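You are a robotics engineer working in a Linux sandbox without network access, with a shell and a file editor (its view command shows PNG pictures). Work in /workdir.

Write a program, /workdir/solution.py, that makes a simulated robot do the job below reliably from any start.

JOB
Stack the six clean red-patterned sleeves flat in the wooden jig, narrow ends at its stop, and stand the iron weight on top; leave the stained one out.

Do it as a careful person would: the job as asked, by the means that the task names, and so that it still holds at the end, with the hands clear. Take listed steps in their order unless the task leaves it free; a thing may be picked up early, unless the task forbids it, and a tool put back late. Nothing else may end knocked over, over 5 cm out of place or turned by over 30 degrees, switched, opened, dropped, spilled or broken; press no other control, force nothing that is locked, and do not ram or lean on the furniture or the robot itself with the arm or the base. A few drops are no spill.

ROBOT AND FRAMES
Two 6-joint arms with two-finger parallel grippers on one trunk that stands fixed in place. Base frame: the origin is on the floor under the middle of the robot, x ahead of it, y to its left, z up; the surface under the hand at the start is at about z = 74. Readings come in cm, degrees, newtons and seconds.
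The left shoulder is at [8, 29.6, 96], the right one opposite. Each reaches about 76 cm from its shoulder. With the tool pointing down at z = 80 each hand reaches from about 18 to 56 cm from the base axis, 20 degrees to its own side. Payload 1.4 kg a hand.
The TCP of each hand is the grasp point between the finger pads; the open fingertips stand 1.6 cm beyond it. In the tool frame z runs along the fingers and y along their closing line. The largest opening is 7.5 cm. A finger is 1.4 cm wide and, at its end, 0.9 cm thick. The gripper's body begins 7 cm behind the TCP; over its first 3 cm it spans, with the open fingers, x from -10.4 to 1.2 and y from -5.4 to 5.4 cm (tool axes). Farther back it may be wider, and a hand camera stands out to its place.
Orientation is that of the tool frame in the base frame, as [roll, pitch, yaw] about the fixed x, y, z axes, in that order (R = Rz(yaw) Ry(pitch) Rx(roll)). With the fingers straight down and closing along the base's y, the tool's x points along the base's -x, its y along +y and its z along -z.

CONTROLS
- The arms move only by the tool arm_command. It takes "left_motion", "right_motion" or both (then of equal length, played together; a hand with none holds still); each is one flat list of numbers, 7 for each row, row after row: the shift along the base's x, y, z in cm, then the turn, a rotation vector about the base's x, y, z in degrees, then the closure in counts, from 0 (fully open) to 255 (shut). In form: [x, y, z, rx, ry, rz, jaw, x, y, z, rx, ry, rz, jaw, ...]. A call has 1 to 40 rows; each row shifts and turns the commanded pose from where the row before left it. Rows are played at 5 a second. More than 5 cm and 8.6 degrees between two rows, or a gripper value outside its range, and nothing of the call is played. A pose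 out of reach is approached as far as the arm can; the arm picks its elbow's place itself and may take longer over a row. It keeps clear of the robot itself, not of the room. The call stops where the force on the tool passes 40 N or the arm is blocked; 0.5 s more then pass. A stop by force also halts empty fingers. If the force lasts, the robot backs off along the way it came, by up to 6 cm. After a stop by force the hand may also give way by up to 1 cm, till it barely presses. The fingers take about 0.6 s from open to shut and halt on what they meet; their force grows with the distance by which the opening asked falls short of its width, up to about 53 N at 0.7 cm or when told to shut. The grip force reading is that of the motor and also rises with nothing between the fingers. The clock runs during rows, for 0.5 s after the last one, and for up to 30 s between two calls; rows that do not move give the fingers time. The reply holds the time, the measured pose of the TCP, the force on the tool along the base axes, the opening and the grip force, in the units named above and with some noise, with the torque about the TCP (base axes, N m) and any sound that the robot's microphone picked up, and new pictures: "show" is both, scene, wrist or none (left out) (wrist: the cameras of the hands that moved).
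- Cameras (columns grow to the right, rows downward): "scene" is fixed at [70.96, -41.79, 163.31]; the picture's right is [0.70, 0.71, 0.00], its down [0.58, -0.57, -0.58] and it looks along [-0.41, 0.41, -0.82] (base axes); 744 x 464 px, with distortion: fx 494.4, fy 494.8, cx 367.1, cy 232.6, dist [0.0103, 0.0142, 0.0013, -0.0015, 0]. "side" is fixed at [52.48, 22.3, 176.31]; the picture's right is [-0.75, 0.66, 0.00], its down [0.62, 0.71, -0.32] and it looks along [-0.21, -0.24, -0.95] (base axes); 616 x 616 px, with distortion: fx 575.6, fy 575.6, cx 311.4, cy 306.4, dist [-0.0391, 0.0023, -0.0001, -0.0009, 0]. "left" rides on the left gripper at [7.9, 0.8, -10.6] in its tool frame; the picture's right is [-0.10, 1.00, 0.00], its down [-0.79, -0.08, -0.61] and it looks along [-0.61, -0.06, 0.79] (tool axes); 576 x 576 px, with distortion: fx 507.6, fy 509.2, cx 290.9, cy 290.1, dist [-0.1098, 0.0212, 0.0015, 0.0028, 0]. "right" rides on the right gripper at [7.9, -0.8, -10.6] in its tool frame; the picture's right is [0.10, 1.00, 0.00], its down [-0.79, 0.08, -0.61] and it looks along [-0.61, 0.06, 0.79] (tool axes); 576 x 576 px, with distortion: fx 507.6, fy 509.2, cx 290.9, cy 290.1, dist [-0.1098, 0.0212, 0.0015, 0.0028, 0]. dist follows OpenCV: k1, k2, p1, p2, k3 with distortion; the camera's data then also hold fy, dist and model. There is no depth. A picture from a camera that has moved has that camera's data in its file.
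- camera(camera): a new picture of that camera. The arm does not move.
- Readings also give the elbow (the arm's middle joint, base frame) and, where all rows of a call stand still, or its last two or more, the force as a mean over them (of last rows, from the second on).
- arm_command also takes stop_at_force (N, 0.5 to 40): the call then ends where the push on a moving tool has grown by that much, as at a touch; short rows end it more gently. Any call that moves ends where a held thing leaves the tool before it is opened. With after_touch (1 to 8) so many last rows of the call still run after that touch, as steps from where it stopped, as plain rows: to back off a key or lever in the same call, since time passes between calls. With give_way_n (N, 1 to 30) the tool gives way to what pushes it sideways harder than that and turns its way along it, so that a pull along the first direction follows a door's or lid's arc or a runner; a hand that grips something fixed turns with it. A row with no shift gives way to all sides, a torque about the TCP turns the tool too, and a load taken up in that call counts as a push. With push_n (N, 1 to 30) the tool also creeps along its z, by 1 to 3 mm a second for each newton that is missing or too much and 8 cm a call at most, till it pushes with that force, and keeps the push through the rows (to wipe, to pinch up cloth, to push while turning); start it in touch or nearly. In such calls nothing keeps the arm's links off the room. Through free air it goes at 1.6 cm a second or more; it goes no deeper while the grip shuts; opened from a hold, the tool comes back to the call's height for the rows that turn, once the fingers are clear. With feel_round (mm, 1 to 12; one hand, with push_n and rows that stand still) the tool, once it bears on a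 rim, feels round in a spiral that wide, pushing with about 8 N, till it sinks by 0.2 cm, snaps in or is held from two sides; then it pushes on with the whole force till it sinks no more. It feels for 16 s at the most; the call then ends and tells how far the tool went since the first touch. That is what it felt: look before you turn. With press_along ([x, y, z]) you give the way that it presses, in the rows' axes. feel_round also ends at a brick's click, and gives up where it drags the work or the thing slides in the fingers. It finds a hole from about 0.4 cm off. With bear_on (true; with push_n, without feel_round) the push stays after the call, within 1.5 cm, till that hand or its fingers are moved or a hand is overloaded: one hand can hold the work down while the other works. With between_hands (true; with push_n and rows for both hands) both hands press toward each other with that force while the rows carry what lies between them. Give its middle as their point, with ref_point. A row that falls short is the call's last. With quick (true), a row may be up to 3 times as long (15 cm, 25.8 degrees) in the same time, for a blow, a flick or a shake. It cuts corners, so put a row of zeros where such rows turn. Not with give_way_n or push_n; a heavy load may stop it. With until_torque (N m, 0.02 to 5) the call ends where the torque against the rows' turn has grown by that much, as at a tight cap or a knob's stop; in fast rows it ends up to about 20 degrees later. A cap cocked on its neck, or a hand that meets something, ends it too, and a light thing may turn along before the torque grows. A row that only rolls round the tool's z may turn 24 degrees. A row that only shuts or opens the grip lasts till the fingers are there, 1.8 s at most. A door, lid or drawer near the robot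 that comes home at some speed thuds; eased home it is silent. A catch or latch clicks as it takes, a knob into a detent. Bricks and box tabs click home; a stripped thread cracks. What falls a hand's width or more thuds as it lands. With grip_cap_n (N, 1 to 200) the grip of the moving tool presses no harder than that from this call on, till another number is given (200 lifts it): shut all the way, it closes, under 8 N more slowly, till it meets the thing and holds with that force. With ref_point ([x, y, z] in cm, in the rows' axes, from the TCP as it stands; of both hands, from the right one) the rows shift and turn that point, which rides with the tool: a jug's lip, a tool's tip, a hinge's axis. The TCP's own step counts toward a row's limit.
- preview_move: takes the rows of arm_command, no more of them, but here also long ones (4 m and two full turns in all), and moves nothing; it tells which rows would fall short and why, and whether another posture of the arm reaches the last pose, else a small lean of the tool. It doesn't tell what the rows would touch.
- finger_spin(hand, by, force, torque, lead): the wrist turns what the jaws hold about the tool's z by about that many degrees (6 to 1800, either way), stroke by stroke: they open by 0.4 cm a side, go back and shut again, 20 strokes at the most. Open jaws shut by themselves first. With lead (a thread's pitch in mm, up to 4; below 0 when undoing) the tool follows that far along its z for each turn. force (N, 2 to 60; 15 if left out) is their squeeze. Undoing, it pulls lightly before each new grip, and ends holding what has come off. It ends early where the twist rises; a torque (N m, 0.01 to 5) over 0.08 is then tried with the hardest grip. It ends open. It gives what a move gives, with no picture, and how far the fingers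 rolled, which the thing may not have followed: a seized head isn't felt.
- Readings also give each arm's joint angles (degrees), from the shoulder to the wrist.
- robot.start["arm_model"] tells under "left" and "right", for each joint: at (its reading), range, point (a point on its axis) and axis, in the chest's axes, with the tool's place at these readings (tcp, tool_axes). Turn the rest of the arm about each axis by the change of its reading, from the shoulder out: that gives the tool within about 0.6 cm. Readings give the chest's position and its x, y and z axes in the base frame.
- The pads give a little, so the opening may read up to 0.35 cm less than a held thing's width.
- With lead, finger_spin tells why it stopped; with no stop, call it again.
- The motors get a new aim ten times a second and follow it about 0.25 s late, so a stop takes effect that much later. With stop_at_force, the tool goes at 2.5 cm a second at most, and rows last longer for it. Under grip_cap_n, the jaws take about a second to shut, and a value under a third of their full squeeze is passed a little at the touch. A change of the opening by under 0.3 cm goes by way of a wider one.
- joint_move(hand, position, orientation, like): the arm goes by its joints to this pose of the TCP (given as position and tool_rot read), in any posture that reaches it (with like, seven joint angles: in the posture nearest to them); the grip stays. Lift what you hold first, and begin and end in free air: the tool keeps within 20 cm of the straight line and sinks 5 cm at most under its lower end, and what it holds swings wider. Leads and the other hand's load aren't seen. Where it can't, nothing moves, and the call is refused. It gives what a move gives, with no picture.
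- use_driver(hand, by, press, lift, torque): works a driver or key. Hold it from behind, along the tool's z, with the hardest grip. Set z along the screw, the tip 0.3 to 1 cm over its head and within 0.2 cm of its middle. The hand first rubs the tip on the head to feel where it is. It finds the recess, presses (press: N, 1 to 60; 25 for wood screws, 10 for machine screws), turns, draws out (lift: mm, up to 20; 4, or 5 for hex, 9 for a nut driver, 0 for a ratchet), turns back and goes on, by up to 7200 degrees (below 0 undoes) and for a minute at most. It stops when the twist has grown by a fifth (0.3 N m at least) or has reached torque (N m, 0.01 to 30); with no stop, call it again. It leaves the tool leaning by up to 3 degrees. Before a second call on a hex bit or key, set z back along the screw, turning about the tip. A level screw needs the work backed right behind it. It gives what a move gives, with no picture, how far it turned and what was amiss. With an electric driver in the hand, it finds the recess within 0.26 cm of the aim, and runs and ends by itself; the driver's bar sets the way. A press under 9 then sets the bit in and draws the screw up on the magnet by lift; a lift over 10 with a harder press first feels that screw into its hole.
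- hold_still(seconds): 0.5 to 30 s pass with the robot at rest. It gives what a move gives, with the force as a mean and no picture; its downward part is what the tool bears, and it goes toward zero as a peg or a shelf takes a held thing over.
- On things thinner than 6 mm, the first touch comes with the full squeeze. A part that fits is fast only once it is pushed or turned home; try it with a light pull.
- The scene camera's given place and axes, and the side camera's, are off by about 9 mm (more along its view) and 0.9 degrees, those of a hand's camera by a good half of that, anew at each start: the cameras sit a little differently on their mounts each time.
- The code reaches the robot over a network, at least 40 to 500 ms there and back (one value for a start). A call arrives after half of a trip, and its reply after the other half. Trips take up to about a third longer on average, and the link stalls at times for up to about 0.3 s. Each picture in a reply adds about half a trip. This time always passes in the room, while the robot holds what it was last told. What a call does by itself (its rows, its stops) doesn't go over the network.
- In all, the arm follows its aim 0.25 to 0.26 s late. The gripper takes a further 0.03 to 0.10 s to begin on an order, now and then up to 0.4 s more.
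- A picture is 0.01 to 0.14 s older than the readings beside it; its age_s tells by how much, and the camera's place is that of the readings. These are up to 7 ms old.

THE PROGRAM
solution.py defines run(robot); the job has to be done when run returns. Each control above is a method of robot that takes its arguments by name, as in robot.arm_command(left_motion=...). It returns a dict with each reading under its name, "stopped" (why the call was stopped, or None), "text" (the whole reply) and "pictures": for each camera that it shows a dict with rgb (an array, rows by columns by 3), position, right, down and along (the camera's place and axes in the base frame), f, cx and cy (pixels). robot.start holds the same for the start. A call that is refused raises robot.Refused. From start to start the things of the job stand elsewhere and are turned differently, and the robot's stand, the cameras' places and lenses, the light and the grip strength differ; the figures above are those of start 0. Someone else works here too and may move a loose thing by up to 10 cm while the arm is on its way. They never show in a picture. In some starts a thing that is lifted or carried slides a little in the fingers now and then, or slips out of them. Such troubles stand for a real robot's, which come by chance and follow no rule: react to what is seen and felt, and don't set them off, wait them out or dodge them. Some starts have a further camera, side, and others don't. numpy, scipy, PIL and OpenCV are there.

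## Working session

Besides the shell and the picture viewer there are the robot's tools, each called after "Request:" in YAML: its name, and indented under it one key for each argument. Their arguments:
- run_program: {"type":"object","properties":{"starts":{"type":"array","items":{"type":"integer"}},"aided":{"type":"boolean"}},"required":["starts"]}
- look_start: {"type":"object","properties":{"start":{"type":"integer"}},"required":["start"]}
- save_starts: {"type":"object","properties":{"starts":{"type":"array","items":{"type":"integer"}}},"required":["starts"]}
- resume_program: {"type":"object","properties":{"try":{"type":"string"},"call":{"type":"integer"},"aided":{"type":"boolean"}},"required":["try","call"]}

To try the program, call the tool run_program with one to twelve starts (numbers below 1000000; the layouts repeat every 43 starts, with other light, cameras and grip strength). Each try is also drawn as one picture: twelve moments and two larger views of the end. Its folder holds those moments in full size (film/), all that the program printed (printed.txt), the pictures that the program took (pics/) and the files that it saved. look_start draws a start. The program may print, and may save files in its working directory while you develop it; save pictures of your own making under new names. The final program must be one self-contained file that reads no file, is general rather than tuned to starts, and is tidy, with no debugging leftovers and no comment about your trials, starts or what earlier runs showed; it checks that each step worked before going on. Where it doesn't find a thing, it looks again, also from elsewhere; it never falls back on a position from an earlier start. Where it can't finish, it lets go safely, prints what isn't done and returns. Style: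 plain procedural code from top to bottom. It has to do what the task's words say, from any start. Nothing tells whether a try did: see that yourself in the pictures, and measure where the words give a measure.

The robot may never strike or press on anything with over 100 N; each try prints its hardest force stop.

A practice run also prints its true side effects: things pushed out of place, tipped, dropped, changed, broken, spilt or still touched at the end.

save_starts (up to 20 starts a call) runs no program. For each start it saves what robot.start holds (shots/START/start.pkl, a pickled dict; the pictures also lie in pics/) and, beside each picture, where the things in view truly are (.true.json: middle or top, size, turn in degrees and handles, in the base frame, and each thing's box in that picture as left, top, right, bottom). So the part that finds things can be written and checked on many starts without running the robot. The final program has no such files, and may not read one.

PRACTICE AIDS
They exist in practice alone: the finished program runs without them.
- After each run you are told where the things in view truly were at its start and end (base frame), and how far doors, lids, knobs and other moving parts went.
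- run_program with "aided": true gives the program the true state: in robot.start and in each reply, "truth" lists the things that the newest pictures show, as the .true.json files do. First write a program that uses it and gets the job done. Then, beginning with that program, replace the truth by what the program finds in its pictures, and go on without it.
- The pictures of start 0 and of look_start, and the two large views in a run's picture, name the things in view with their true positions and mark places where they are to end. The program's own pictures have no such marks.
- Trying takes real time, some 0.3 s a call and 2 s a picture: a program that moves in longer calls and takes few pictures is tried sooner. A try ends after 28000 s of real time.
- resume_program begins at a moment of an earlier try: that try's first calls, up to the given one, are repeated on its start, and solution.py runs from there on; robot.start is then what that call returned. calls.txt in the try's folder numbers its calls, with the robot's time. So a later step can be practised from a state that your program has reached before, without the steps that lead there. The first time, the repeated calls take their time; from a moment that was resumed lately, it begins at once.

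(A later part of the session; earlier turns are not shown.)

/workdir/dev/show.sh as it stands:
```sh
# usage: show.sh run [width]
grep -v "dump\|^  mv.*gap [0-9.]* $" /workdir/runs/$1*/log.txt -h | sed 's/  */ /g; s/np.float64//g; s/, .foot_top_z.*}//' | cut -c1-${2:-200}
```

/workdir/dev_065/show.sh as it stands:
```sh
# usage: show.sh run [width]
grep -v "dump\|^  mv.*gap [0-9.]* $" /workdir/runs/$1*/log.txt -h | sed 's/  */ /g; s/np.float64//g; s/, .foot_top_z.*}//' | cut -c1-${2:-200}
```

```bash
cd /workdir && cat dev/dbg.py dev/build.sh dev/sum.sh dev/brief.sh
```

```text
np.set_printoptions(precision=2, suppress=True, linewidth=190)  #D
LAST, COUNT = [None], [0]  #D
def note(*a): print(*a, file=open('log.txt', 'a'), flush=True)  #D
def keep(view, edges, found): LAST[0] = view, edges, found  #D
DEBUG.append(keep)  #D
def snap(tag, marks=()):  #D
    view, edges, found = LAST[0]; im = view['lens']['rgb'][..., ::-1].copy(); vis = shows(view, edges['points'])  #D
    for k, (u, v) in enumerate(project(view, edges['points'])):  #D
        if vis[k]: cv2.circle(im, (int(u * 8), int(v * 8)), 12, (255, 0, 0) if found[k] else (0, 0, 255), -1, cv2.LINE_AA, 3)  #D
    for u, v in project(view, np.reshape(marks, (-1, 3))): cv2.circle(im, (int(u), int(v)), 2, (255, 0, 255), -1)  #D
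    COUNT[0] += 1; cv2.imwrite('v%02d_%s.jpg' % (COUNT[0], tag), im)  #D
TRUE = {}  #D
def truth(robot, tag='', lo=-99, hi=99):  #D
    if 'truth' not in robot.start: return  #D
    def poses(rep):  #D
        out = []  #D
        for t in {tuple(t['centre']): t for t in rep['truth'] if 'sleeve' in t['name']}.values():  #D
            c = np.array(t['corners']); k = int(np.argmin([np.linalg.norm(c[i] - c[(i + 1) % 4]) for i in range(4)]))  #D
            a, b = (c[k] + c[(k + 1) % 4]) / 2, (c[(k + 2) % 4] + c[(k + 3) % 4]) / 2  #D
            out.append((np.r_[a[:2], np.degrees(np.arctan2(*(b - a)[1::-1]))], t['top_z'], t['name'][0]))  #D
        return sorted(out, key=lambda o: o[0][1])  #D
    if 'J' not in TRUE: TRUE['J'] = poses(robot.start)[0][0] * [1, 1, 0] + [0.15, -16.5, 0]  #D
    rep = robot.camera(camera='side' if 'side' in robot.start['pictures'] else 'scene')  #D
    note('     TRUE', tag, *['%s%s z%.1f' % (n if n == 's' else '', relative(TRUE['J'], p).round(1), z - 75) for p, z, n in poses(rep) if lo < p[1] - TRUE['J'][1] < hi])  #D
DUMPS = [0]  #D
def dump(arm, job):  #D
    import pickle; DUMPS[0] += 1  #D
    a = {k: v for k, v in arm.items() if k != 'robot'}; a['reply'] = {'pictures': {k: dict(v) for k, v in a['reply'].get('pictures', {}).items()}}  #D
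    pickle.dump((a, job), open('d%02d.pkl' % DUMPS[0], 'wb')); note('   dump', DUMPS[0])  #D
def held(arm, job, tag, near=None):  #D
    robot = arm['robot']  #D
    if 'truth' not in robot.start: return  #D
    if 'J' not in TRUE: truth(robot)  #D
    rep = robot.camera(camera='side' if 'side' in robot.start['pictures'] else 'scene')  #D
    tip = tip_of(arm, job['jig']); ts = [t for t in rep['truth'] if 'sleeve' in t['name']]  #D
    t = min(ts, key=lambda t: np.linalg.norm((into(TRUE['J'], t['centre']) - [0, 0, 75] - tip - [-1, 4, 0]) * [1, 1, 3]))  #D
    c = into(TRUE['J'], t['corners']) - [0, 0, 75]  #D
    note('     HELD', tag, 'tip', tip.round(1), 'NF', c[0].round(1), 'NN', c[1].round(1), 'WN', c[2].round(1), 'WF', c[3].round(1), 'C', (into(TRUE['J'], t['centre']) - [0, 0, 75]).round(1))  #D
def wtruth(robot, job, arm=None):  #D
    if 'truth' not in robot.start: return  #D
    if 'J' not in TRUE: truth(robot)  #D
    rep = robot.camera(camera='scene')  #D
    for t in rep['truth']:  #D
        if 'weight' in t['name']: note('     WEIGHT', np.array(t['centre']), 'jig', into(TRUE['J'], t['centre']), {k: v for k, v in t.items() if 'tilt' in k or 'top' in k}, '' if arm is None else ('tcp-knob', arm['place'] - t['centre'] - [0, 0, 1.4])); break  #D
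def wsnap(view, foot):  #D
    im = view['lens']['rgb'][..., ::-1].copy()  #D
    for r, lo, hi in WEIGHT:  #D
        for z in (lo, hi):  #D
            for u, v in project(view, foot + ring(r, z)): cv2.circle(im, (int(u), int(v)), 1, (255, 0, 255), -1)  #D
    COUNT[0] += 1; cv2.imwrite('v%02d_weight.jpg' % COUNT[0], np.hstack([im, cv2.cvtColor((255 * view['maps'][DARK] * view['free']).astype(np.uint8), cv2.COLOR_GRAY2BGR)]))  #D
cd /workdir/dev; cat p1.py dbg.py p2.py p3.py ${1:-p4.py} > ../solution.py; python3 -c "import ast;ast.parse(open('/workdir/solution.py').read())"
for r in "$@"; do echo "== $r"; sh /workdir/dev/show.sh $r 200 | awk '/^SLEEVE/{printf "\nS%s:", $2} /^ drag/{printf " D"} /^ shut/{printf " shut%s", $NF} /^ faults/{printf " chk"} /on stop/{printf " stop%.2f", $3} /tucked/{printf " TUCK"} /RESYNC/{printf " RESYNC"} /HOOKED/{printf " HOOKED"} /JAM/{printf " JAM"} /stopped/{printf " STOPPED"} /scene weight/{printf "\nW:"} /^ knob/{printf " knob"} /nolook/{printf " nolook"}  END{print ""}'; sh /workdir/dev/show.sh $r 220 | grep "TRUE end"; cat /workdir/runs/$r*/printed.txt | head -5; done
sh /workdir/dev/show.sh $1 190 | grep -vE " cam |slid|touch|HELD before| seen|sleeve [0-9]" | awk '/short/{printf "%s", substr($0,7); s=1; next} {if(s)print ""; s=0; print}' | cut -c1-${2:-200}
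```

Request:
run_program:
  starts: [86,88,92,93,96,97,98,102,103,104]
  aided: false

```text
start 86: the program ran to its end; ended at 451 s after 262 calls; force stops 0; side effects: none; picture: runs/075_start86/film.png
truly, at the start (base frame, cm): red-patterned sleeve middle [38.4, 39.2, 75.0]; red-patterned sleeve middle [38.7, 31.9, 75.0]; red-patterned sleeve middle [39.0, 25.1, 75.0]; red-patterned sleeve middle [38.4, 17.9, 75.0]; red-patterned sleeve middle [39.0, 3.9, 75.0]; red-patterned sleeve middle [38.4, -3.2, 75.0]; round iron weight middle [55.5, -6.6, 76.3], turned -180.0 degrees; red locking key middle [28.5, -37.0, 75.0], turned -83.0 degrees; red locking key middle [36.5, -37.0, 75.0], turned -98.0 degrees; steel printing frame middle [31.0, -54.5, 74.9], turned -90.0 degrees; spit picture block middle [47.8, -41.5, 75.2], turned -2.0 degrees; letter r block middle [47.8, -48.0, 75.2], turned -96.0 degrees; letter a block middle [47.8, -35.0, 75.2], turned -87.0 degrees; stained red-patterned sleeve middle [38.7, 11.1, 75.0]; letter o block middle [55.5, -40.6, 75.2], turned -85.0 degrees; letter a block middle [55.5, -46.1, 75.2], turned 88.0 degrees
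truly, at the end (base frame, cm): red-patterned sleeve middle [38.5, -20.0, 75.5]; red-patterned sleeve middle [38.4, -20.0, 75.5]; red-patterned sleeve middle [38.5, -19.6, 75.4]; red-patterned sleeve middle [38.5, -19.9, 75.3]; red-patterned sleeve middle [38.5, -20.0, 75.3]; red-patterned sleeve middle [38.5, -19.2, 75.2]; round iron weight middle [37.6, -19.6, 77.8], turned 173.0 degrees; red locking key middle [28.5, -37.0, 75.0], turned -83.0 degrees; steel printing frame middle [31.0, -54.5, 74.9], turned -90.0 degrees; red locking key middle [36.5, -37.0, 75.0], turned -98.0 degrees; letter r block middle [47.8, -48.0, 75.2], turned -96.0 degrees; spit picture block middle [47.8, -41.5, 75.2], turned -2.0 degrees; letter a block middle [47.8, -35.0, 75.2], turned -87.0 degrees; stained red-patterned sleeve middle [38.0, 10.5, 75.0]; letter a block middle [55.5, -46.1, 75.2], turned 88.0 degrees; letter o block middle [55.5, -40.6, 75.2], turned -85.0 degrees

start 88: the program ran to its end; ended at 432 s after 249 calls; force stops 0; side effects: none; picture: runs/075_start88/film.png
truly, at the start (base frame, cm): red-patterned sleeve middle [33.4, 34.2, 75.0]; red-patterned sleeve middle [33.7, 26.9, 75.0]; red-patterned sleeve middle [34.0, 20.1, 75.0]; red-patterned sleeve middle [33.4, 12.9, 75.0]; red-patterned sleeve middle [34.0, -1.0, 75.0]; red-patterned sleeve middle [33.4, -8.2, 75.0]; round iron weight middle [64.8, -29.9, 76.3], turned -158.0 degrees; red locking key middle [23.5, -42.0, 75.0], turned -83.0 degrees; red locking key middle [31.5, -42.0, 75.0], turned -98.0 degrees; stained red-patterned sleeve middle [33.7, 6.1, 75.0]; steel printing frame middle [26.0, -59.5, 74.9], turned -90.0 degrees; spit picture block middle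 [42.8, -46.5, 75.2], turned -2.0 degrees; letter r block middle [42.8, -53.0, 75.2], turned -96.0 degrees; letter a block middle [42.8, -40.0, 75.2], turned -87.0 degrees; letter o block middle [50.5, -45.6, 75.2], turned -85.0 degrees; letter a block middle [50.5, -51.1, 75.2], turned 88.0 degrees
truly, at the end (base frame, cm): red-patterned sleeve middle [33.5, -24.8, 75.5]; red-patterned sleeve middle [33.5, -24.5, 75.5]; red-patterned sleeve middle [33.5, -24.8, 75.4]; red-patterned sleeve middle [33.5, -24.7, 75.3]; red-patterned sleeve middle [33.5, -24.7, 75.3]; red-patterned sleeve middle [33.5, -24.5, 75.2]; round iron weight middle [32.5, -24.5, 77.8], turned -111.0 degrees; red locking key middle [23.5, -42.0, 75.0], turned -83.0 degrees; red locking key middle [31.5, -42.0, 75.0], turned -98.0 degrees; steel printing frame middle [26.0, -59.5, 74.9], turned -90.0 degrees; spit picture block middle [42.8, -46.5, 75.2], turned -2.0 degrees; letter a block middle [42.8, -40.0, 75.2], turned -87.0 degrees; letter r block middle [42.8, -53.0, 75.2], turned -96.0 degrees; letter o block middle [50.5, -45.6, 75.2], turned -85.0 degrees; letter m block middle [50.5, -40.0, 75.2], turned -94.0 degrees; stained red-patterned sleeve middle [33.4, 5.6, 75.0]

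start 92: the program ran to its end; ended at 491 s after 259 calls; force stops 0; side effects: none; picture: runs/075_start92/film.png
truly, at the start (base frame, cm): red-patterned sleeve middle [38.4, 39.2, 75.0]; red-patterned sleeve middle [38.7, 31.9, 75.0]; red-patterned sleeve middle [39.0, 25.1, 75.0]; red-patterned sleeve middle [38.4, 17.9, 75.0]; red-patterned sleeve middle [39.0, 4.0, 75.0]; red-patterned sleeve middle [38.4, -3.1, 75.0]; round iron weight middle [63.2, -19.2, 76.3], turned -78.0 degrees; stained red-patterned sleeve middle [38.7, 11.2, 75.0]; red locking key middle [28.5, -37.0, 75.0], turned -83.0 degrees; red locking key middle [36.5, -37.0, 75.0], turned -98.0 degrees; steel printing frame middle [31.0, -54.5, 74.9], turned -90.0 degrees; spit picture block middle [47.8, -41.5, 75.2], turned -2.0 degrees; letter r block middle [47.8, -48.0, 75.2], turned -96.0 degrees; letter a block middle [47.8, -35.0, 75.2], turned -87.0 degrees; letter a block middle [55.5, -46.1, 75.2], turned 88.0 degrees; letter o block middle [55.5, -40.5, 75.2], turned -85.0 degrees
truly, at the end (base frame, cm): red-patterned sleeve middle [38.5, -19.7, 75.5]; red-patterned sleeve middle [38.5, -19.5, 75.5]; red-patterned sleeve middle [38.5, -19.5, 75.4]; red-patterned sleeve middle [38.5, -19.6, 75.3]; red-patterned sleeve middle [38.5, -19.7, 75.3]; red-patterned sleeve middle [38.5, -19.3, 75.2]; round iron weight middle [38.5, -19.2, 77.8], turned -70.0 degrees; red locking key middle [28.5, -37.0, 75.0], turned -83.0 degrees; steel printing frame middle [31.0, -54.5, 74.9], turned -90.0 degrees; red locking key middle [36.5, -37.0, 75.0], turned -98.0 degrees; letter r block middle [47.8, -48.0, 75.2], turned -96.0 degrees; spit picture block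 middle [47.8, -41.5, 75.2], turned -2.0 degrees; letter a block middle [47.8, -35.0, 75.2], turned -87.0 degrees; stained red-patterned sleeve middle [38.4, 10.9, 75.0]; letter a block middle [55.5, -46.1, 75.2], turned 88.0 degrees; letter o block middle [55.5, -40.5, 75.2], turned -85.0 degrees

start 93: the program ran to its end; ended at 461 s after 274 calls; force stops 1, the hardest at 40 N; side effects: none; picture: runs/075_start93/film.png
truly, at the start (base frame, cm): red-patterned sleeve middle [43.4, 39.2, 75.0]; red-patterned sleeve middle [43.7, 31.9, 75.0]; red-patterned sleeve middle [44.0, 25.1, 75.0]; red-patterned sleeve middle [43.4, 17.9, 75.0]; red-patterned sleeve middle [44.0, 4.0, 75.0]; red-patterned sleeve middle [43.4, -3.1, 75.0]; round iron weight middle [63.5, -12.7, 76.3], turned -23.0 degrees; red locking key middle [33.5, -37.0, 75.0], turned -83.0 degrees; red locking key middle [41.5, -37.0, 75.0], turned -98.0 degrees; stained red-patterned sleeve middle [43.7, 11.2, 75.0]; steel printing frame middle [36.0, -54.5, 74.9], turned -90.0 degrees; spit picture block middle [52.8, -41.5, 75.2], turned -2.0 degrees; letter r block middle [52.8, -48.0, 75.2], turned -96.0 degrees; letter a block middle [52.8, -35.0, 75.2], turned -87.0 degrees; letter o block middle [60.5, -40.5, 75.2], turned -85.0 degrees; letter a block middle [60.5, -46.1, 75.2], turned 88.0 degrees
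truly, at the end (base frame, cm): red-patterned sleeve middle [43.5, -19.5, 75.7]; red-patterned sleeve middle [43.5, -19.6, 75.6]; red-patterned sleeve middle [43.5, -19.9, 75.4]; red-patterned sleeve middle [43.5, -19.9, 75.4]; red-patterned sleeve middle [43.4, -20.0, 75.3]; red-patterned sleeve middle [43.5, -19.7, 75.2]; round iron weight middle [43.5, -19.0, 77.8], turned -23.0 degrees; red locking key middle [33.5, -37.0, 75.0], turned -83.0 degrees; steel printing frame middle [36.0, -54.5, 74.9], turned -90.0 degrees; red locking key middle [41.5, -37.0, 75.0], turned -98.0 degrees; spit picture block middle [52.8, -41.5, 75.2], turned -2.0 degrees; letter r block middle [52.8, -48.0, 75.2], turned -96.0 degrees; letter a block middle [52.8, -35.0, 75.2], turned -87.0 degrees; stained red-patterned sleeve middle [43.3, 10.8, 75.0]; letter a block middle [60.5, -46.1, 75.2], turned 88.0 degrees; letter o block middle [60.5, -40.5, 75.2], turned -85.0 degrees

start 96: the program ran to its end; ended at 461 s after 268 calls; force stops 0; side effects: none; picture: runs/075_start96/film.png
truly, at the start (base frame, cm): red-patterned sleeve middle [43.4, 34.2, 75.0]; red-patterned sleeve middle [43.7, 26.9, 75.0]; red-patterned sleeve middle [44.0, 20.1, 75.0]; red-patterned sleeve middle [43.4, 12.9, 75.0]; red-patterned sleeve middle [44.0, -1.0, 75.0]; red-patterned sleeve middle [43.4, -8.1, 75.0]; round iron weight middle [63.2, -21.0, 76.3], turned -68.0 degrees; red locking key middle [33.5, -42.0, 75.0], turned -83.0 degrees; red locking key middle [41.5, -42.0, 75.0], turned -98.0 degrees; steel printing frame middle [36.0, -59.5, 74.9], turned -90.0 degrees; stained red-patterned sleeve middle [43.7, 6.2, 75.0]; spit picture block middle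 [52.8, -46.5, 75.2], turned -2.0 degrees; letter a block middle [52.8, -40.0, 75.2], turned -87.0 degrees; letter r block middle [52.8, -53.0, 75.2], turned -96.0 degrees; letter o block middle [60.5, -45.5, 75.2], turned -85.0 degrees; letter a block middle [60.5, -51.1, 75.2], turned 88.0 degrees
truly, at the end (base frame, cm): red-patterned sleeve middle [43.5, -24.7, 75.5]; red-patterned sleeve middle [43.5, -24.6, 75.5]; red-patterned sleeve middle [43.5, -24.7, 75.4]; red-patterned sleeve middle [43.5, -24.7, 75.3]; red-patterned sleeve middle [43.5, -24.9, 75.3]; red-patterned sleeve middle [43.6, -24.6, 75.2]; round iron weight middle [43.4, -24.3, 77.8], turned -68.0 degrees; red locking key middle [33.5, -42.0, 75.0], turned -83.0 degrees; red locking key middle [41.5, -42.0, 75.0], turned -98.0 degrees; steel printing frame middle [36.0, -59.5, 74.9], turned -90.0 degrees; spit picture block middle [52.8, -46.5, 75.2], turned -2.0 degrees; letter a block middle [52.8, -40.0, 75.2], turned -87.0 degrees; letter r block middle [52.8, -53.0, 75.2], turned -96.0 degrees; stained red-patterned sleeve middle [44.6, 5.6, 75.0]; letter o block middle [60.5, -45.5, 75.2], turned -85.0 degrees; letter m block middle [60.5, -40.0, 75.2], turned -94.0 degrees

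start 97: the program ran to its end; ended at 500 s after 260 calls; force stops 0; side effects: none; picture: runs/075_start97/film.png
truly, at the start (base frame, cm): red-patterned sleeve middle [43.4, 39.2, 75.0]; red-patterned sleeve middle [43.7, 31.9, 75.0]; red-patterned sleeve middle [44.0, 25.1, 75.0]; red-patterned sleeve middle [43.4, 17.9, 75.0]; red-patterned sleeve middle [44.0, 3.9, 75.0]; red-patterned sleeve middle [43.4, -3.2, 75.0]; round iron weight middle [70.1, -8.2, 76.3], turned -48.0 degrees; red locking key middle [33.5, -37.0, 75.0], turned -83.0 degrees; red locking key middle [41.5, -37.0, 75.0], turned -98.0 degrees; steel printing frame middle [36.0, -54.5, 74.9], turned -90.0 degrees; stained red-patterned sleeve middle [43.7, 11.1, 75.0]; spit picture block middle [52.8, -41.5, 75.2], turned -2.0 degrees; letter r block middle [52.8, -48.0, 75.2], turned -96.0 degrees; letter a block middle [52.8, -35.0, 75.2], turned -87.0 degrees; letter o block middle [60.5, -40.6, 75.2], turned -85.0 degrees; letter a block middle [60.5, -46.1, 75.2], turned 88.0 degrees
truly, at the end (base frame, cm): red-patterned sleeve middle [43.7, -19.8, 75.5]; red-patterned sleeve middle [43.5, -19.7, 75.5]; red-patterned sleeve middle [43.6, -19.5, 75.4]; red-patterned sleeve middle [43.4, -20.0, 75.3]; red-patterned sleeve middle [43.4, -20.0, 75.3]; red-patterned sleeve middle [43.5, -19.6, 75.2]; round iron weight middle [43.4, -19.2, 77.8], turned -27.0 degrees; red locking key middle [33.5, -37.0, 75.0], turned -83.0 degrees; steel printing frame middle [36.0, -54.5, 74.9], turned -90.0 degrees; red locking key middle [41.5, -37.0, 75.0], turned -98.0 degrees; spit picture block middle [52.8, -41.5, 75.2], turned -2.0 degrees; letter r block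 middle [52.8, -48.0, 75.2], turned -96.0 degrees; stained red-patterned sleeve middle [43.9, 10.4, 75.0]; letter a block middle [52.8, -35.0, 75.2], turned -87.0 degrees; letter a block middle [60.5, -46.1, 75.2], turned 88.0 degrees; letter o block middle [60.5, -40.6, 75.2], turned -85.0 degrees

start 98: the program ran to its end; ended at 527 s after 258 calls; force stops 1, the hardest at 40 N; side effects: none; picture: runs/075_start98/film.png
truly, at the start (base frame, cm): red-patterned sleeve middle [33.4, 34.2, 75.0]; red-patterned sleeve middle [33.7, 26.9, 75.0]; red-patterned sleeve middle [34.0, 20.1, 75.0]; red-patterned sleeve middle [33.4, 12.9, 75.0]; red-patterned sleeve middle [34.0, -1.1, 75.0]; red-patterned sleeve middle [33.4, -8.2, 75.0]; round iron weight middle [59.0, -15.3, 76.3], turned -180.0 degrees; red locking key middle [23.5, -42.0, 75.0], turned -83.0 degrees; red locking key middle [31.5, -42.0, 75.0], turned -98.0 degrees; stained red-patterned sleeve middle [33.7, 6.1, 75.0]; steel printing frame middle [26.0, -59.5, 74.9], turned -90.0 degrees; spit picture block middle [42.8, -46.5, 75.2], turned -2.0 degrees; letter a block middle [42.8, -40.0, 75.2], turned -87.0 degrees; letter r block middle [42.8, -53.0, 75.2], turned -96.0 degrees; letter o block middle [50.5, -45.6, 75.2], turned -85.0 degrees; letter m block middle [50.5, -40.0, 75.2], turned -94.0 degrees
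truly, at the end (base frame, cm): red-patterned sleeve middle [31.8, -24.4, 76.2]; red-patterned sleeve middle [34.4, -24.3, 75.5]; red-patterned sleeve middle [34.5, -24.3, 75.4]; red-patterned sleeve middle [34.5, -24.5, 75.4]; red-patterned sleeve middle [34.5, -24.5, 75.3]; red-patterned sleeve middle [34.4, -24.0, 75.2]; round iron weight middle [59.0, -15.3, 76.3], turned -180.0 degrees; red locking key middle [23.5, -42.0, 75.0], turned -83.0 degrees; red locking key middle [31.5, -42.0, 75.0], turned -98.0 degrees; steel printing frame middle [26.0, -59.5, 74.9], turned -90.0 degrees; spit picture block middle [42.8, -46.5, 75.2], turned -2.0 degrees; letter a block middle [42.8, -40.0, 75.2], turned -87.0 degrees; letter r block middle [42.8, -53.0, 75.2], turned -96.0 degrees; letter o block middle [50.5, -45.6, 75.2], turned -85.0 degrees; letter m block middle [50.5, -40.0, 75.2], turned -94.0 degrees; letter a block middle [50.5, -51.1, 75.2], turned 88.0 degrees
Not done: stacking the clean sleeves and standing the weight on them, because a sleeve does not lie flat at the stop.

start 102: the program ran to its end; ended at 488 s after 261 calls; force stops 1, the hardest at 40 N; side effects: none; picture: runs/075_start102/film.png
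truly, at the start (base frame, cm): red-patterned sleeve middle [33.4, 39.2, 75.0]; red-patterned sleeve middle [33.7, 31.9, 75.0]; red-patterned sleeve middle [34.0, 25.1, 75.0]; red-patterned sleeve middle [33.4, 17.9, 75.0]; red-patterned sleeve middle [34.0, 3.9, 75.0]; red-patterned sleeve middle [33.4, -3.2, 75.0]; round iron weight middle [55.1, -15.7, 76.3], turned 8.0 degrees; red locking key middle [31.5, -37.0, 75.0], turned -98.0 degrees; red locking key middle [23.5, -37.0, 75.0], turned -83.0 degrees; steel printing frame middle [26.0, -54.5, 74.9], turned -90.0 degrees; spit picture block middle [42.8, -41.5, 75.2], turned -2.0 degrees; letter r block middle [42.8, -48.0, 75.2], turned -96.0 degrees; letter a block middle [42.8, -35.0, 75.2], turned -87.0 degrees; stained red-patterned sleeve middle [33.7, 11.1, 75.0]; letter o block middle [50.5, -40.6, 75.2], turned -85.0 degrees; letter a block middle [50.5, -46.1, 75.2], turned 88.0 degrees
truly, at the end (base frame, cm): red-patterned sleeve middle [33.5, -19.8, 75.5]; red-patterned sleeve middle [33.6, -19.5, 75.5]; red-patterned sleeve middle [33.5, -19.5, 75.4]; red-patterned sleeve middle [33.4, -20.0, 75.3]; red-patterned sleeve middle [33.5, -19.9, 75.3]; red-patterned sleeve middle [33.5, -19.5, 75.2]; round iron weight middle [31.9, -19.9, 77.7], turned 12.0 degrees; red locking key middle [23.5, -37.0, 75.0], turned -83.0 degrees; red locking key middle [31.5, -37.0, 75.0], turned -98.0 degrees; steel printing frame middle [26.0, -54.5, 74.9], turned -90.0 degrees; spit picture block middle [42.8, -41.5, 75.2], turned -2.0 degrees; letter r block middle [42.8, -48.0, 75.2], turned -96.0 degrees; letter a block middle [42.8, -35.0, 75.2], turned -87.0 degrees; letter a block middle [50.5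, -46.1, 75.2], turned 88.0 degrees; letter o block middle [50.5, -40.6, 75.2], turned -85.0 degrees; letter s block middle [50.5, -51.7, 75.2], turned -93.0 degrees

start 103: the program ran to its end; ended at 407 s after 239 calls; force stops 0; side effects: none; picture: runs/075_start103/film.png
truly, at the start (base frame, cm): red-patterned sleeve middle [43.4, 34.2, 75.0]; red-patterned sleeve middle [43.7, 26.9, 75.0]; red-patterned sleeve middle [44.0, 20.1, 75.0]; red-patterned sleeve middle [43.4, 12.9, 75.0]; red-patterned sleeve middle [44.0, -1.1, 75.0]; red-patterned sleeve middle [43.4, -8.2, 75.0]; round iron weight middle [63.5, -16.0, 76.3], turned -162.0 degrees; red locking key middle [33.5, -42.0, 75.0], turned -83.0 degrees; stained red-patterned sleeve middle [43.7, 6.1, 75.0]; red locking key middle [41.5, -42.0, 75.0], turned -98.0 degrees; steel printing frame middle [36.0, -59.5, 74.9], turned -90.0 degrees; spit picture block middle [52.8, -46.5, 75.2], turned -2.0 degrees; letter a block middle [52.8, -40.0, 75.2], turned -87.0 degrees; letter r block middle [52.8, -53.0, 75.2], turned -96.0 degrees; letter o block middle [60.5, -45.6, 75.2], turned -85.0 degrees; letter m block middle [60.5, -40.0, 75.2], turned -94.0 degrees
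truly, at the end (base frame, cm): red-patterned sleeve middle [43.5, -24.4, 75.5]; red-patterned sleeve middle [43.5, -24.6, 75.5]; red-patterned sleeve middle [43.5, -24.3, 75.4]; red-patterned sleeve middle [43.5, -24.7, 75.3]; red-patterned sleeve middle [43.5, -24.6, 75.3]; red-patterned sleeve middle [43.5, -24.1, 75.2]; round iron weight middle [43.1, -24.3, 77.8], turned -167.0 degrees; red locking key middle [33.5, -42.0, 75.0], turned -83.0 degrees; red locking key middle [41.5, -42.0, 75.0], turned -98.0 degrees; steel printing frame middle [36.0, -59.5, 74.9], turned -90.0 degrees; spit picture block middle [52.8, -46.5, 75.2], turned -2.0 degrees; letter a block middle [52.8, -40.0, 75.2], turned -87.0 degrees; letter r block middle [52.8, -53.0, 75.2], turned -96.0 degrees; stained red-patterned sleeve middle [43.0, 5.8, 75.0]; letter o block middle [60.5, -45.6, 75.2], turned -85.0 degrees; letter m block middle [60.5, -40.0, 75.2], turned -94.0 degrees

start 104: the program ran to its end; ended at 492 s after 245 calls; force stops 1, the hardest at 40 N; side effects: none; picture: runs/075_start104/film.png
truly, at the start (base frame, cm): red-patterned sleeve middle [43.4, 34.2, 75.0]; red-patterned sleeve middle [43.7, 26.9, 75.0]; red-patterned sleeve middle [44.0, 20.1, 75.0]; red-patterned sleeve middle [43.4, 12.9, 75.0]; red-patterned sleeve middle [44.0, -1.0, 75.0]; red-patterned sleeve middle [43.4, -8.1, 75.0]; round iron weight middle [69.3, -17.9, 76.3], turned 179.0 degrees; red locking key middle [33.5, -42.0, 75.0], turned -83.0 degrees; red locking key middle [41.5, -42.0, 75.0], turned -98.0 degrees; steel printing frame middle [36.0, -59.5, 74.9], turned -90.0 degrees; stained red-patterned sleeve middle [43.7, 6.2, 75.0]; spit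 picture block middle [52.8, -46.5, 75.2], turned -2.0 degrees; letter a block middle [52.8, -40.0, 75.2], turned -87.0 degrees; letter r block middle [52.8, -53.0, 75.2], turned -96.0 degrees; letter o block middle [60.5, -45.5, 75.2], turned -85.0 degrees; letter m block middle [60.5, -40.0, 75.2], turned -94.0 degrees
truly, at the end (base frame, cm): red-patterned sleeve middle [43.5, -24.6, 75.5]; red-patterned sleeve middle [43.5, -24.6, 75.5]; red-patterned sleeve middle [43.5, -24.3, 75.4]; red-patterned sleeve middle [43.5, -24.8, 75.3]; red-patterned sleeve middle [43.4, -24.9, 75.3]; red-patterned sleeve middle [43.5, -24.2, 75.2]; round iron weight middle [43.3, -24.1, 77.8], turned 177.0 degrees; red locking key middle [33.5, -42.0, 75.0], turned -83.0 degrees; red locking key middle [41.5, -42.0, 75.0], turned -98.0 degrees; steel printing frame middle [36.0, -59.5, 74.9], turned -90.0 degrees; spit picture block middle [52.8, -46.5, 75.2], turned -2.0 degrees; letter a block middle [52.8, -40.0, 75.2], turned -87.0 degrees; stained red-patterned sleeve middle [42.7, 5.6, 75.0]; letter o block middle [60.5, -45.5, 75.2], turned -85.0 degrees; letter m block middle [60.5, -40.0, 75.2], turned -94.0 degrees; letter a block middle [60.5, -51.1, 75.2], turned 88.0 degrees
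```

```bash
cd /workdir; cp -r dev dev_075 2>/dev/null; sh dev/sum.sh 075_start98 075_start93 075_start102 075_start104; grep -h "made" runs/075_*/log.txt | awk '{print $2}' | sort -n | head -20 | tr '\n' ' '
```

```text
== 075_start98

S0: shut0.16 chk stop0.00
S1: shut0.13 chk D chk stop0.00
S2: D D
S3: shut0.15 chk stop0.00
S4: shut0.15 chk stop0.00
S5: D D D shut0.17 chk stop0.00
S6: D D D shut0.16 chk D STOPPED STOPPED RESYNC STOPPED chk D chk D chk D chk stop0.98 D chk D chk stop0.98 D
Not done: stacking the clean sleeves and standing the weight on them, because a sleeve does not lie flat at the stop.
== 075_start93

S0: shut0.19 chk stop0.00
S1: shut0.16 chk stop0.00
S2: D D
S3: shut0.16 chk stop0.00
S4: D D shut0.15 STOPPED STOPPED RESYNC STOPPED chk stop0.00
S5: D D D shut0.18 chk chk stop0.00
S6: D D D shut0.16 chk stop0.00 D D
W: knob knob
W:
== 075_start102

S0: shut0.15 chk stop0.00
S1: shut0.17 STOPPED STOPPED RESYNC STOPPED chk stop0.00
S2: D D
S3: shut0.14 chk stop0.00
S4: shut0.11 chk stop0.00
S5: D D D shut0.13 chk stop0.00
S6: D D D D shut0.14 chk stop0.00 D D
W: knob knob
W:
== 075_start104

S0: shut0.16 chk stop0.00
S1: shut0.15 chk stop0.00
S2: D D
S3: shut0.18 chk stop0.00
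S4: shut0.15 chk stop0.00
S5: D D D shut0.15 chk stop0.00
S6: D D D shut0.12 chk stop0.00 D STOPPED STOPPED RESYNC STOPPED HOOKED D D
W: knob knob
W:
0.01 0.93 0.96 0.96 0.96 0.96 0.96 0.96 0.97 0.97 0.97 0.97 0.97 0.97 0.97 0.97 0.97 0.97 0.98 0.98 
```

```bash
cd /workdir && grep -v dump runs/075_start98/log.txt | awk '/^SLEEVE 6/{p=1} p' | grep -vE " cam |seen" | cut -c1-220 | tail -150
```

```text
  mv l t 366.3 err [-0.08 -0.04 -0.25] [ 0.34  0.38 -0.07] F [ 3.3 -4.4 -0.4] gap 7.49 
   sleeve 6 [-0.8  29.86  1.09] [ 0.03 -0.05  0.02  0.03  0.13  0.02] 240 [0.98 1.02] blot 0.0
  mv l t 369.6 err [ 0.47 -0.01 -0.02] [-0.01 -1.49 -0.03] F [-4.9  0.2 -2.1] gap 7.49 
  mv r t 373.4 err [-0.2  -0.03 -0.14] [-0.18  0.67 -0.13] F [-3.8 -3.1  2. ] gap 7.48 
   sleeve 6 [-0.79 29.63  0.47] [-0.01  0.17 -0.05 -0.07 -0.18 -0.08] 530 [1. 1.] blot 0.0
  mv r t 376.4 err [-0.06 -0.02 -0.02] [ 0.12  0.02 -0.5 ] F [-2.7 -3.4  3. ] gap 3.41 
  mv r t 378.0 err [-0.14 -0.04  0.92] [0.56 0.92 0.01] F [-2.  -4.  11.9] gap 3.38 
   touch [-0.18 -0.02 -0.49] -1.4
  mv r t 379.4 err [ 0.04 -0.01 -0.25] [-0.08  0.33 -0.04] F [ 3.9  3.1 -3.9] gap 3.38 
   slid [ 0.03 -1.22  0.2 ]
  mv r t 380.9 err [0.27 0.08 0.15] [ 0.24 -0.31 -0.06] F [-3.3 -2.7  3. ] gap 3.38 
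   slid [ 0.28 -0.3   0.45]
  mv r t 382.3 err [0.05 0.02 0.12] [-0.08 -0.21 -0.26] F [-3.9 -4.5  3.7] gap 3.38 
   slid [0.05 0.41 0.32]
  mv r t 383.9 err [-0.06 -0.02  0.  ] [-0.09 -0.06 -0.28] F [-4.3 -4.   2.9] gap 3.38 
   slid [-0.06  1.48  0.17]
  mv r t 386.4 err [-0.39 -0.52 -0.54] [-1.45  1.13 -0.47] F [ 1.  -0.5  4.2] gap 3.39 
   shut 15.46 [15.37 -2.46  1.54] 0.16
  mv r t 390.2 err [0.2  0.26 0.44] [ 0.6  -1.39 -0.06] F [ 2.8  3.4 -2.1] gap 0.16 
  mv r t 391.9 err [0.26 0.13 0.01] [-0.75 -0.46 -1.19] F [ 4.7  1.7 -4.1] gap 0.16 
  mv r t 393.6 err [ 0.37 -0.03 -0.31] [-1.19  0.02 -1.61] F [-4.4  1.7  2.9] gap 0.16 
  mv r t 395.3 err [ 0.68 -0.2  -0.45] [-1.61 -0.33 -1.13] F [-3.4  3.8  1.4] gap 0.16 
  mv r t 398.2 err [-0.29  0.15  0.12] [ 0.65 -0.14 -0.31] F [ 2.6 -3.9 -3. ] gap 0.16 
  mv r t 399.7 err [-0.22  0.09  0.04] [-0.15  0.03 -0.04] F [ 1.6 -3.6 -3.3] gap 0.16 
  mv r t 404.1 err [-0.02  0.04 -0.05] [-0.05  0.11  0.19] F [ 0.2  1.5 -3.1] gap 1.98 
  mv r t 406.9 err [ 0.19 -0.11  0.11] [-0.28 -1.01  0.14] F [ 4.1 -3.3 -1.2] gap 7.51 
   faults [0.05 0.02 0.01 0.01] [1.45 1.45 1.35 1.25 1.05 0.95 0.95 0.95 0.95]
   drag [-1.15  0.    0.  ] (7, 0, 0) (0, -8, np.float64(71.46581513620693))
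  mv r t 410.7 err [-0.28  0.29  0.07] [ 0.33  0.81 -0.74] F [ 4.2  1.1 -1.3] gap 0.01 
  mv r t 412.1 err [-0.41 -0.14 -0.18] [-0.93  1.19 -0.18] F [-0.6  1.   3.3] gap 0.01 
  mv r t 413.6 err [-0.36 -0.02  0.38] [-0.46  0.72  0.1 ] F [-1.1  1.4 10.9] gap 0.01 
   touch [-0.38 -0.04 -0.06] -0.44273737651089373
  mv r t 415.0 err [1.32 0.38 0.35] [ 0.19 -2.67  0.22] F [ 5.5 -1.3  1.4] gap 0.01 
     short [-0.84 -0.21 -0.  ] [ 5.5 -1.3  1.4]
  mv r t 416.5 err [1.2  0.28 0.35] [ 0.41 -2.63 -0.37] F [ 3.9  1.1 -0.6] gap 0.01 
     short [-0.13  0.03 -0.  ] [ 3.9  1.1 -0.6]
  mv r t 418.0 err [ 0.72  0.31 -0.52] [ 0.69 -2.41 -0.33] F [-0.9  0.3  2.4] gap 0.01 stopped in row 2 (right hand): the force on the tool passed its limit at 40 N (the readings are from after the stop); the commanded p
   ROWS [[  2.23   0.59   2.29   0.64  -2.79   1.23 255.  ]
 [ -0.08  -0.03   1.58  -0.2    1.31   0.18 255.  ]] [21.2, 5.9, 0.0, 144.6, 23.7, 84.7, -51.5] t: 418.0
left_position: [31.4, 29.97, 99.47]
left_tool_rot: [-178.2, -1.8, -175.8]
left_force: [0.5, -0.4, 0.0]
left_torque: [0.0, -0.02, -0.01]
left_finger_gap: 7.49
left_grip_force: 0.1
left_joint angles: [-1.6, 7.2, 0.0, 94.0, 80.5, 88.1, 2.6]
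left_elbow: [11.41, 29.78, 122.22]
right_position: [26.97, -23.91, 79.48]
right_tool_rot: [-178.7, 7.8, -107.0]
right_force: [-0.9, 0.3, 2.4]
right_torque: [-0.05, 0.07, -0.02]
right_finger_gap: 0.01
right_grip_force: 40.8
right_joint angles: [21.2, 5.9, 0.0, 144.6, 23.7, 84.7, -51.5]
right_elbow: [10.56, -28.39, 122.41]
right joints allow a turn about the tool's z of: [190.0, -60.0]
chest position: [0.0, 0.01, 96.01]
chest axes: [[1.0, 0.0, 0.0], [0.0, 1.0, 0.0], [0.0, 0.0, 1.0]]
stops so far: 1, the hardest at 40 N
stopped in row 2 (right hand): the force on the tool passed its limit at 40 N (the readings are from after the stop); the commande
   RESYNC 0.95 ['stopped in row 2 (right hand): the force on the tool passed its limit at 40 N (the readings are from after the stop); the commanded pose is now the measured one']
  mv r t 422.7 err [ 0.11 -0.33 -0.55] [-0.09 -0.68 -0.29] F [0.1 1.1 2.7] gap 7.52 
   faults [0.01 0.   0.01 0.01] [1.85 1.85 1.85 1.75 1.55 1.45 1.35 1.35 1.35]
   drag [-1.8 -0.   0. ] (9, 0, 0) (0, -8, np.float64(55.15393626622264))
  mv r t 426.2 err [-0.07  0.52 -0.31] [ 1.41  0.09 -0.01] F [1.7 0.6 1. ] gap 0.0 
  mv r t 427.7 err [ 0.15  0.15 -0.16] [ 0.3  -0.49  0.42] F [-0.6  0.3  3.5] gap 0.0 
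  mv r t 429.1 err [0.12 0.13 0.72] [ 0.16 -0.37 -0.49] F [-1.2  1.3 12.2] gap 0.0 
   touch [ 0.13  0.14 -0.04] -0.7642586325641332
  mv r t 430.5 err [1.96 0.33 0.38] [ 0.05 -4.4  -0.19] F [ 5.6 -0.7  1.4] gap 0.0 
     short [-1.47 -0.19 -0.  ] [ 5.6 -0.7  1.4]
  mv r t 432.2 err [1.98 0.45 0.41] [ 0.23 -4.15  0.06] F [5.5 0.1 3.1] gap 0.0 
     short [-0.46 -0.18 -0.  ] [5.5 0.1 3.1]
  mv r t 433.8 err [2.28 0.47 0.39] [ 0.4  -4.62  0.31] F [5.9 1.1 2.1] gap 0.0 
     short [-0.43 -0.07 -0.  ] [5.9 1.1 2.1]
  mv r t 435.5 err [2.25 0.54 0.37] [ 0.67 -4.56 -0.06] F [5.7 0.9 3.1] gap 0.0 
     short [-0.1  -0.09 -0.  ] [5.7 0.9 3.1]
  mv r t 436.7 err [ 0.77  0.4  -0.2 ] [ 0.79 -2.17  0.16] F [-0.6  0.9 -3. ] gap 0.0 
  mv r t 440.7 err [ 0.12 -0.08 -0.16] [-0.39 -0.27 -0.14] F [0.1 1.9 2.3] gap 7.51 
   faults [0.02 0.   0.01 0.  ] [1.35 1.35 1.35 1.25 1.05 0.95 0.95 0.95 0.85]
   drag [-1.45  0.    0.  ] (7, 0, 0) (0, -8, np.float64(72.5907722996541))
  mv r t 444.7 err [-0.33  0.26 -0.26] [ 0.65  0.9  -0.64] F [ 4.3  1.1 -0.9] gap 0.0 
  mv r t 446.2 err [-0.03  0.   -0.02] [ 0.09 -0.2   0.19] F [-0.3  1.6  2.5] gap 0.0 
  mv r t 447.8 err [-0.02  0.08  0.67] [-0.08  0.19 -0.57] F [-2.3  0.4 15.7] gap 0.0 
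   touch [-0.02  0.08 -0.08] -0.7440935946314056
  mv r t 449.2 err [1.67 0.29 0.34] [ 0.21 -3.18 -0.19] F [ 5.5 -0.2  4.2] gap 0.0 
     short [-1.2  -0.13 -0.  ] [ 5.5 -0.2  4.2]
  mv r t 450.9 err [2.05 0.49 0.35] [ 0.44 -4.26  0.16] F [ 5.9 -1.1  3.5] gap 0.0 
     short [-0.74 -0.25 -0.  ] [ 5.9 -1.1  3.5]
  mv r t 452.6 err [2.23 0.6  0.37] [ 0.72 -4.75 -0.11] F [6.3 0.7 2.5] gap 0.0 
     short [-0.4  -0.18 -0.  ] [6.3 0.7 2.5]
  mv r t 454.3 err [2.35 0.58 0.38] [ 0.91 -4.81  0.29] F [4.6 0.5 1. ] gap 0.0 
     short [-0.24 -0.04 -0.  ] [4.6 0.5 1. ]
  mv r t 455.5 err [ 0.88  0.39 -0.21] [ 1.04 -2.09  0.1 ] F [-0.9  1.4 -2.6] gap 0.0 
  mv r t 460.0 err [ 0.19 -0.15 -0.04] [-0.16 -0.26 -0.21] F [0.3 0.4 3.1] gap 7.5 
   faults [0.02 0.   0.02 0.  ] [1.55 1.55 1.45 1.35 1.25 1.15 1.25 1.15 1.25]
   drag [-1.8 -0.   0. ] (9, 0, 0) (0, -8, np.float64(57.40385059311702))
  mv r t 463.7 err [-0.45  0.38 -0.28] [ 0.79  1.25 -0.48] F [ 4.3  2.1 -1.1] gap 0.0 
  mv r t 465.1 err [-0.04  0.07  0.07] [-0.05  0.11  0.03] F [-1.   0.6  3.8] gap 0.0 
  mv r t 466.7 err [-0.07  0.08  0.7 ] [0.01 0.19 0.05] F [-2.3  1.  13.8] gap 0.0 
   touch [-0.08  0.08 -0.08] -0.7772435271677522
  mv r t 468.2 err [1.99 0.3  0.38] [-0.15 -3.96 -0.07] F [5.2 0.  4.8] gap 0.0 
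     short [-1.5  -0.15 -0.  ] [5.2 0.  4.8]
  mv r t 469.8 err [1.99 0.42 0.39] [ 0.3  -4.21  0.13] F [ 5.3 -0.4  2.7] gap 0.0 
     short [-0.45 -0.17 -0.  ] [ 5.3 -0.4  2.7]
  mv r t 471.5 err [2.11 0.41 0.39] [ 0.51 -4.23 -0.16] F [5.3 1.4 2.6] gap 0.0 
     short [-0.25 -0.04 -0.  ] [5.3 1.4 2.6]
  mv r t 472.7 err [ 0.75  0.36 -0.25] [ 1.06 -2.15  0.06] F [-0.3  1.4 -3.8] gap 0.0 
  mv r t 476.8 err [ 0.14 -0.05 -0.08] [-0.19 -0.49 -0.06] F [1.  0.1 2.8] gap 7.51 
   faults [0.01 0.02 0.01 0.01] [0.35 0.35 0.35 0.35 0.35 0.25 0.25 0.25 0.25]
  mv r t 480.0 err [ 0.07 -0.04 -0.16] [-0.1  -0.85  0.29] F [-4.5  1.6  0.7] gap 7.51 
   on stop 0.9824692717110051
   drag [1.4 0.  0. ] (12, 0, 0) (0, -8, np.float64(32.27980727612969))
  mv r t 482.8 err [-0.5   0.47 -0.1 ] [ 1.44  1.43 -0.02] F [1.5 0.  2.3] gap 0.0 
  mv r t 484.2 err [-0.17  0.02  0.02] [ 0.06  0.26 -0.16] F [-0.8  1.8  2.4] gap 0.0 
  mv r t 485.8 err [0.01 0.07 0.76] [0.08 0.04 0.13] F [-1.9 -0.7 12.8] gap 0.0 
   touch [ 0.01  0.07 -0.01] -0.7751322544346066
  mv r t 487.3 err [-0.85 -0.04  0.44] [-0.34  1.56 -0.23] F [-7.1  0.5  7.8] gap 0.0 
     short [ 0.92  0.06 -0.  ] [-7.1  0.5  7.8]
  mv r t 488.8 err [-0.63 -0.02  0.45] [-0.28  1.25  0.06] F [-6.8 -0.4  7. ] gap 0.0 
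     short [ 0.06 -0.   -0.  ] [-6.8 -0.4  7. ]
  mv r t 490.0 err [ 0.18  0.07 -0.36] [ 0.22 -0.22  0.04] F [-1.   0.1 -2.9] gap 0.0 
  mv r t 493.4 err [-0.09 -0.11 -0.11] [0.17 0.15 0.11] F [0.1 0.4 1.5] gap 7.51 
   faults [0.01 0.   0.01 0.  ] [2.15 2.05 1.95 1.95 1.75 1.55 1.35 1.35 1.35]
   drag [-2.45  0.    0.  ] (7, 0, 0) (0, -8, np.float64(71.09082941505788))
  mv r t 497.3 err [-0.06  0.21 -0.27] [ 0.35  0.52 -0.48] F [ 4.8  1.2 -1.2] gap 0.0 
  mv r t 498.8 err [-0.03 -0.07 -0.19] [-0.24  0.05  0.42] F [-0.3  0.8  2.5] gap 0.0 
  mv r t 500.2 err [-0.05  0.11  0.64] [-0.02  0.01 -0.27] F [-2.7  0.4 13.1] gap 0.0 
   touch [-0.05  0.11 -0.08] -0.7116412597083837
  mv r t 501.9 err [1.93 0.29 0.35] [ 0.14 -3.64  0.16] F [ 5.8 -0.6  2.8] gap 0.0 
     short [-1.46 -0.14 -0.  ] [ 5.8 -0.6  2.8]
  mv r t 503.5 err [2.03 0.42 0.35] [ 0.37 -3.99  0.21] F [ 6.3 -1.   3.6] gap 0.0 
     short [-0.54 -0.17 -0.  ] [ 6.3 -1.   3.6]
  mv r t 505.1 err [2.1  0.55 0.34] [ 0.62 -4.58  0.33] F [ 6.5 -1.1  2.4] gap 0.0 
     short [-0.23 -0.18 -0.  ] [ 6.5 -1.1  2.4]
  mv r t 506.5 err [ 0.41  0.38 -0.14] [ 0.55 -1.04  0.23] F [-1.4  1.3 -2.9] gap 0.0 
  mv r t 510.7 err [ 0.16 -0.05 -0.08] [-0.1  -0.26  0.17] F [-1.3  1.   2.9] gap 7.45 
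   faults [0.01 0.   0.01 0.01] [ 0.05  0.05  0.05  0.05  0.05 -0.05 -0.05 -0.05 -0.05]
  mv r t 513.8 err [ 0.29 -0.06 -0.  ] [-0.23 -0.54  0.03] F [-4.3  1.8  0. ] gap 7.45 
   on stop 0.9782287030203891
   drag [1.4 0.  0. ] (12, 0, 0) (0, -8, np.float64(32.27980727612969))
  mv r t 516.6 err [-0.71  0.34 -0.22] [ 1.39  1.65 -0.1 ] F [2.6 0.5 0.6] gap 0.0 
  mv r t 518.0 err [-0.1   0.06  0.08] [ 0.13 -0.04 -0.05] F [-0.5 -0.2  3.2] gap 0.0 
  mv r t 519.6 err [-0.01  0.03  0.8 ] [ 0.13 -0.04 -0.15] F [-1.7  0.2 12.4] gap 0.0 
   touch [-0.    0.04  0.02] -0.7757836222955745
  mv r t 521.1 err [-0.91 -0.04  0.41] [-0.37  1.92  0.  ] F [-7.2  0.6  7.5] gap 0.0 
     short [ 0.99  0.06 -0.  ] [-7.2  0.6  7.5]
  mv r t 522.5 err [-0.86 -0.05  0.4 ] [-0.36  1.69  0.1 ] F [-6.9  0.1  9. ] gap 0.0 
     short [0.25 0.03 0.  ] [-6.9  0.1  9. ]
  mv r t 523.8 err [ 0.03  0.12 -0.42] [ 0.14  0.09 -0.24] F [-0.2 -0.8 -2.6] gap 0.0 
  mv r t 526.8 err [-0.17  0.1  -0.13] [-0.4  -0.9   0.02] F [-4.4  3.1 -3.2] gap 0.0 
```

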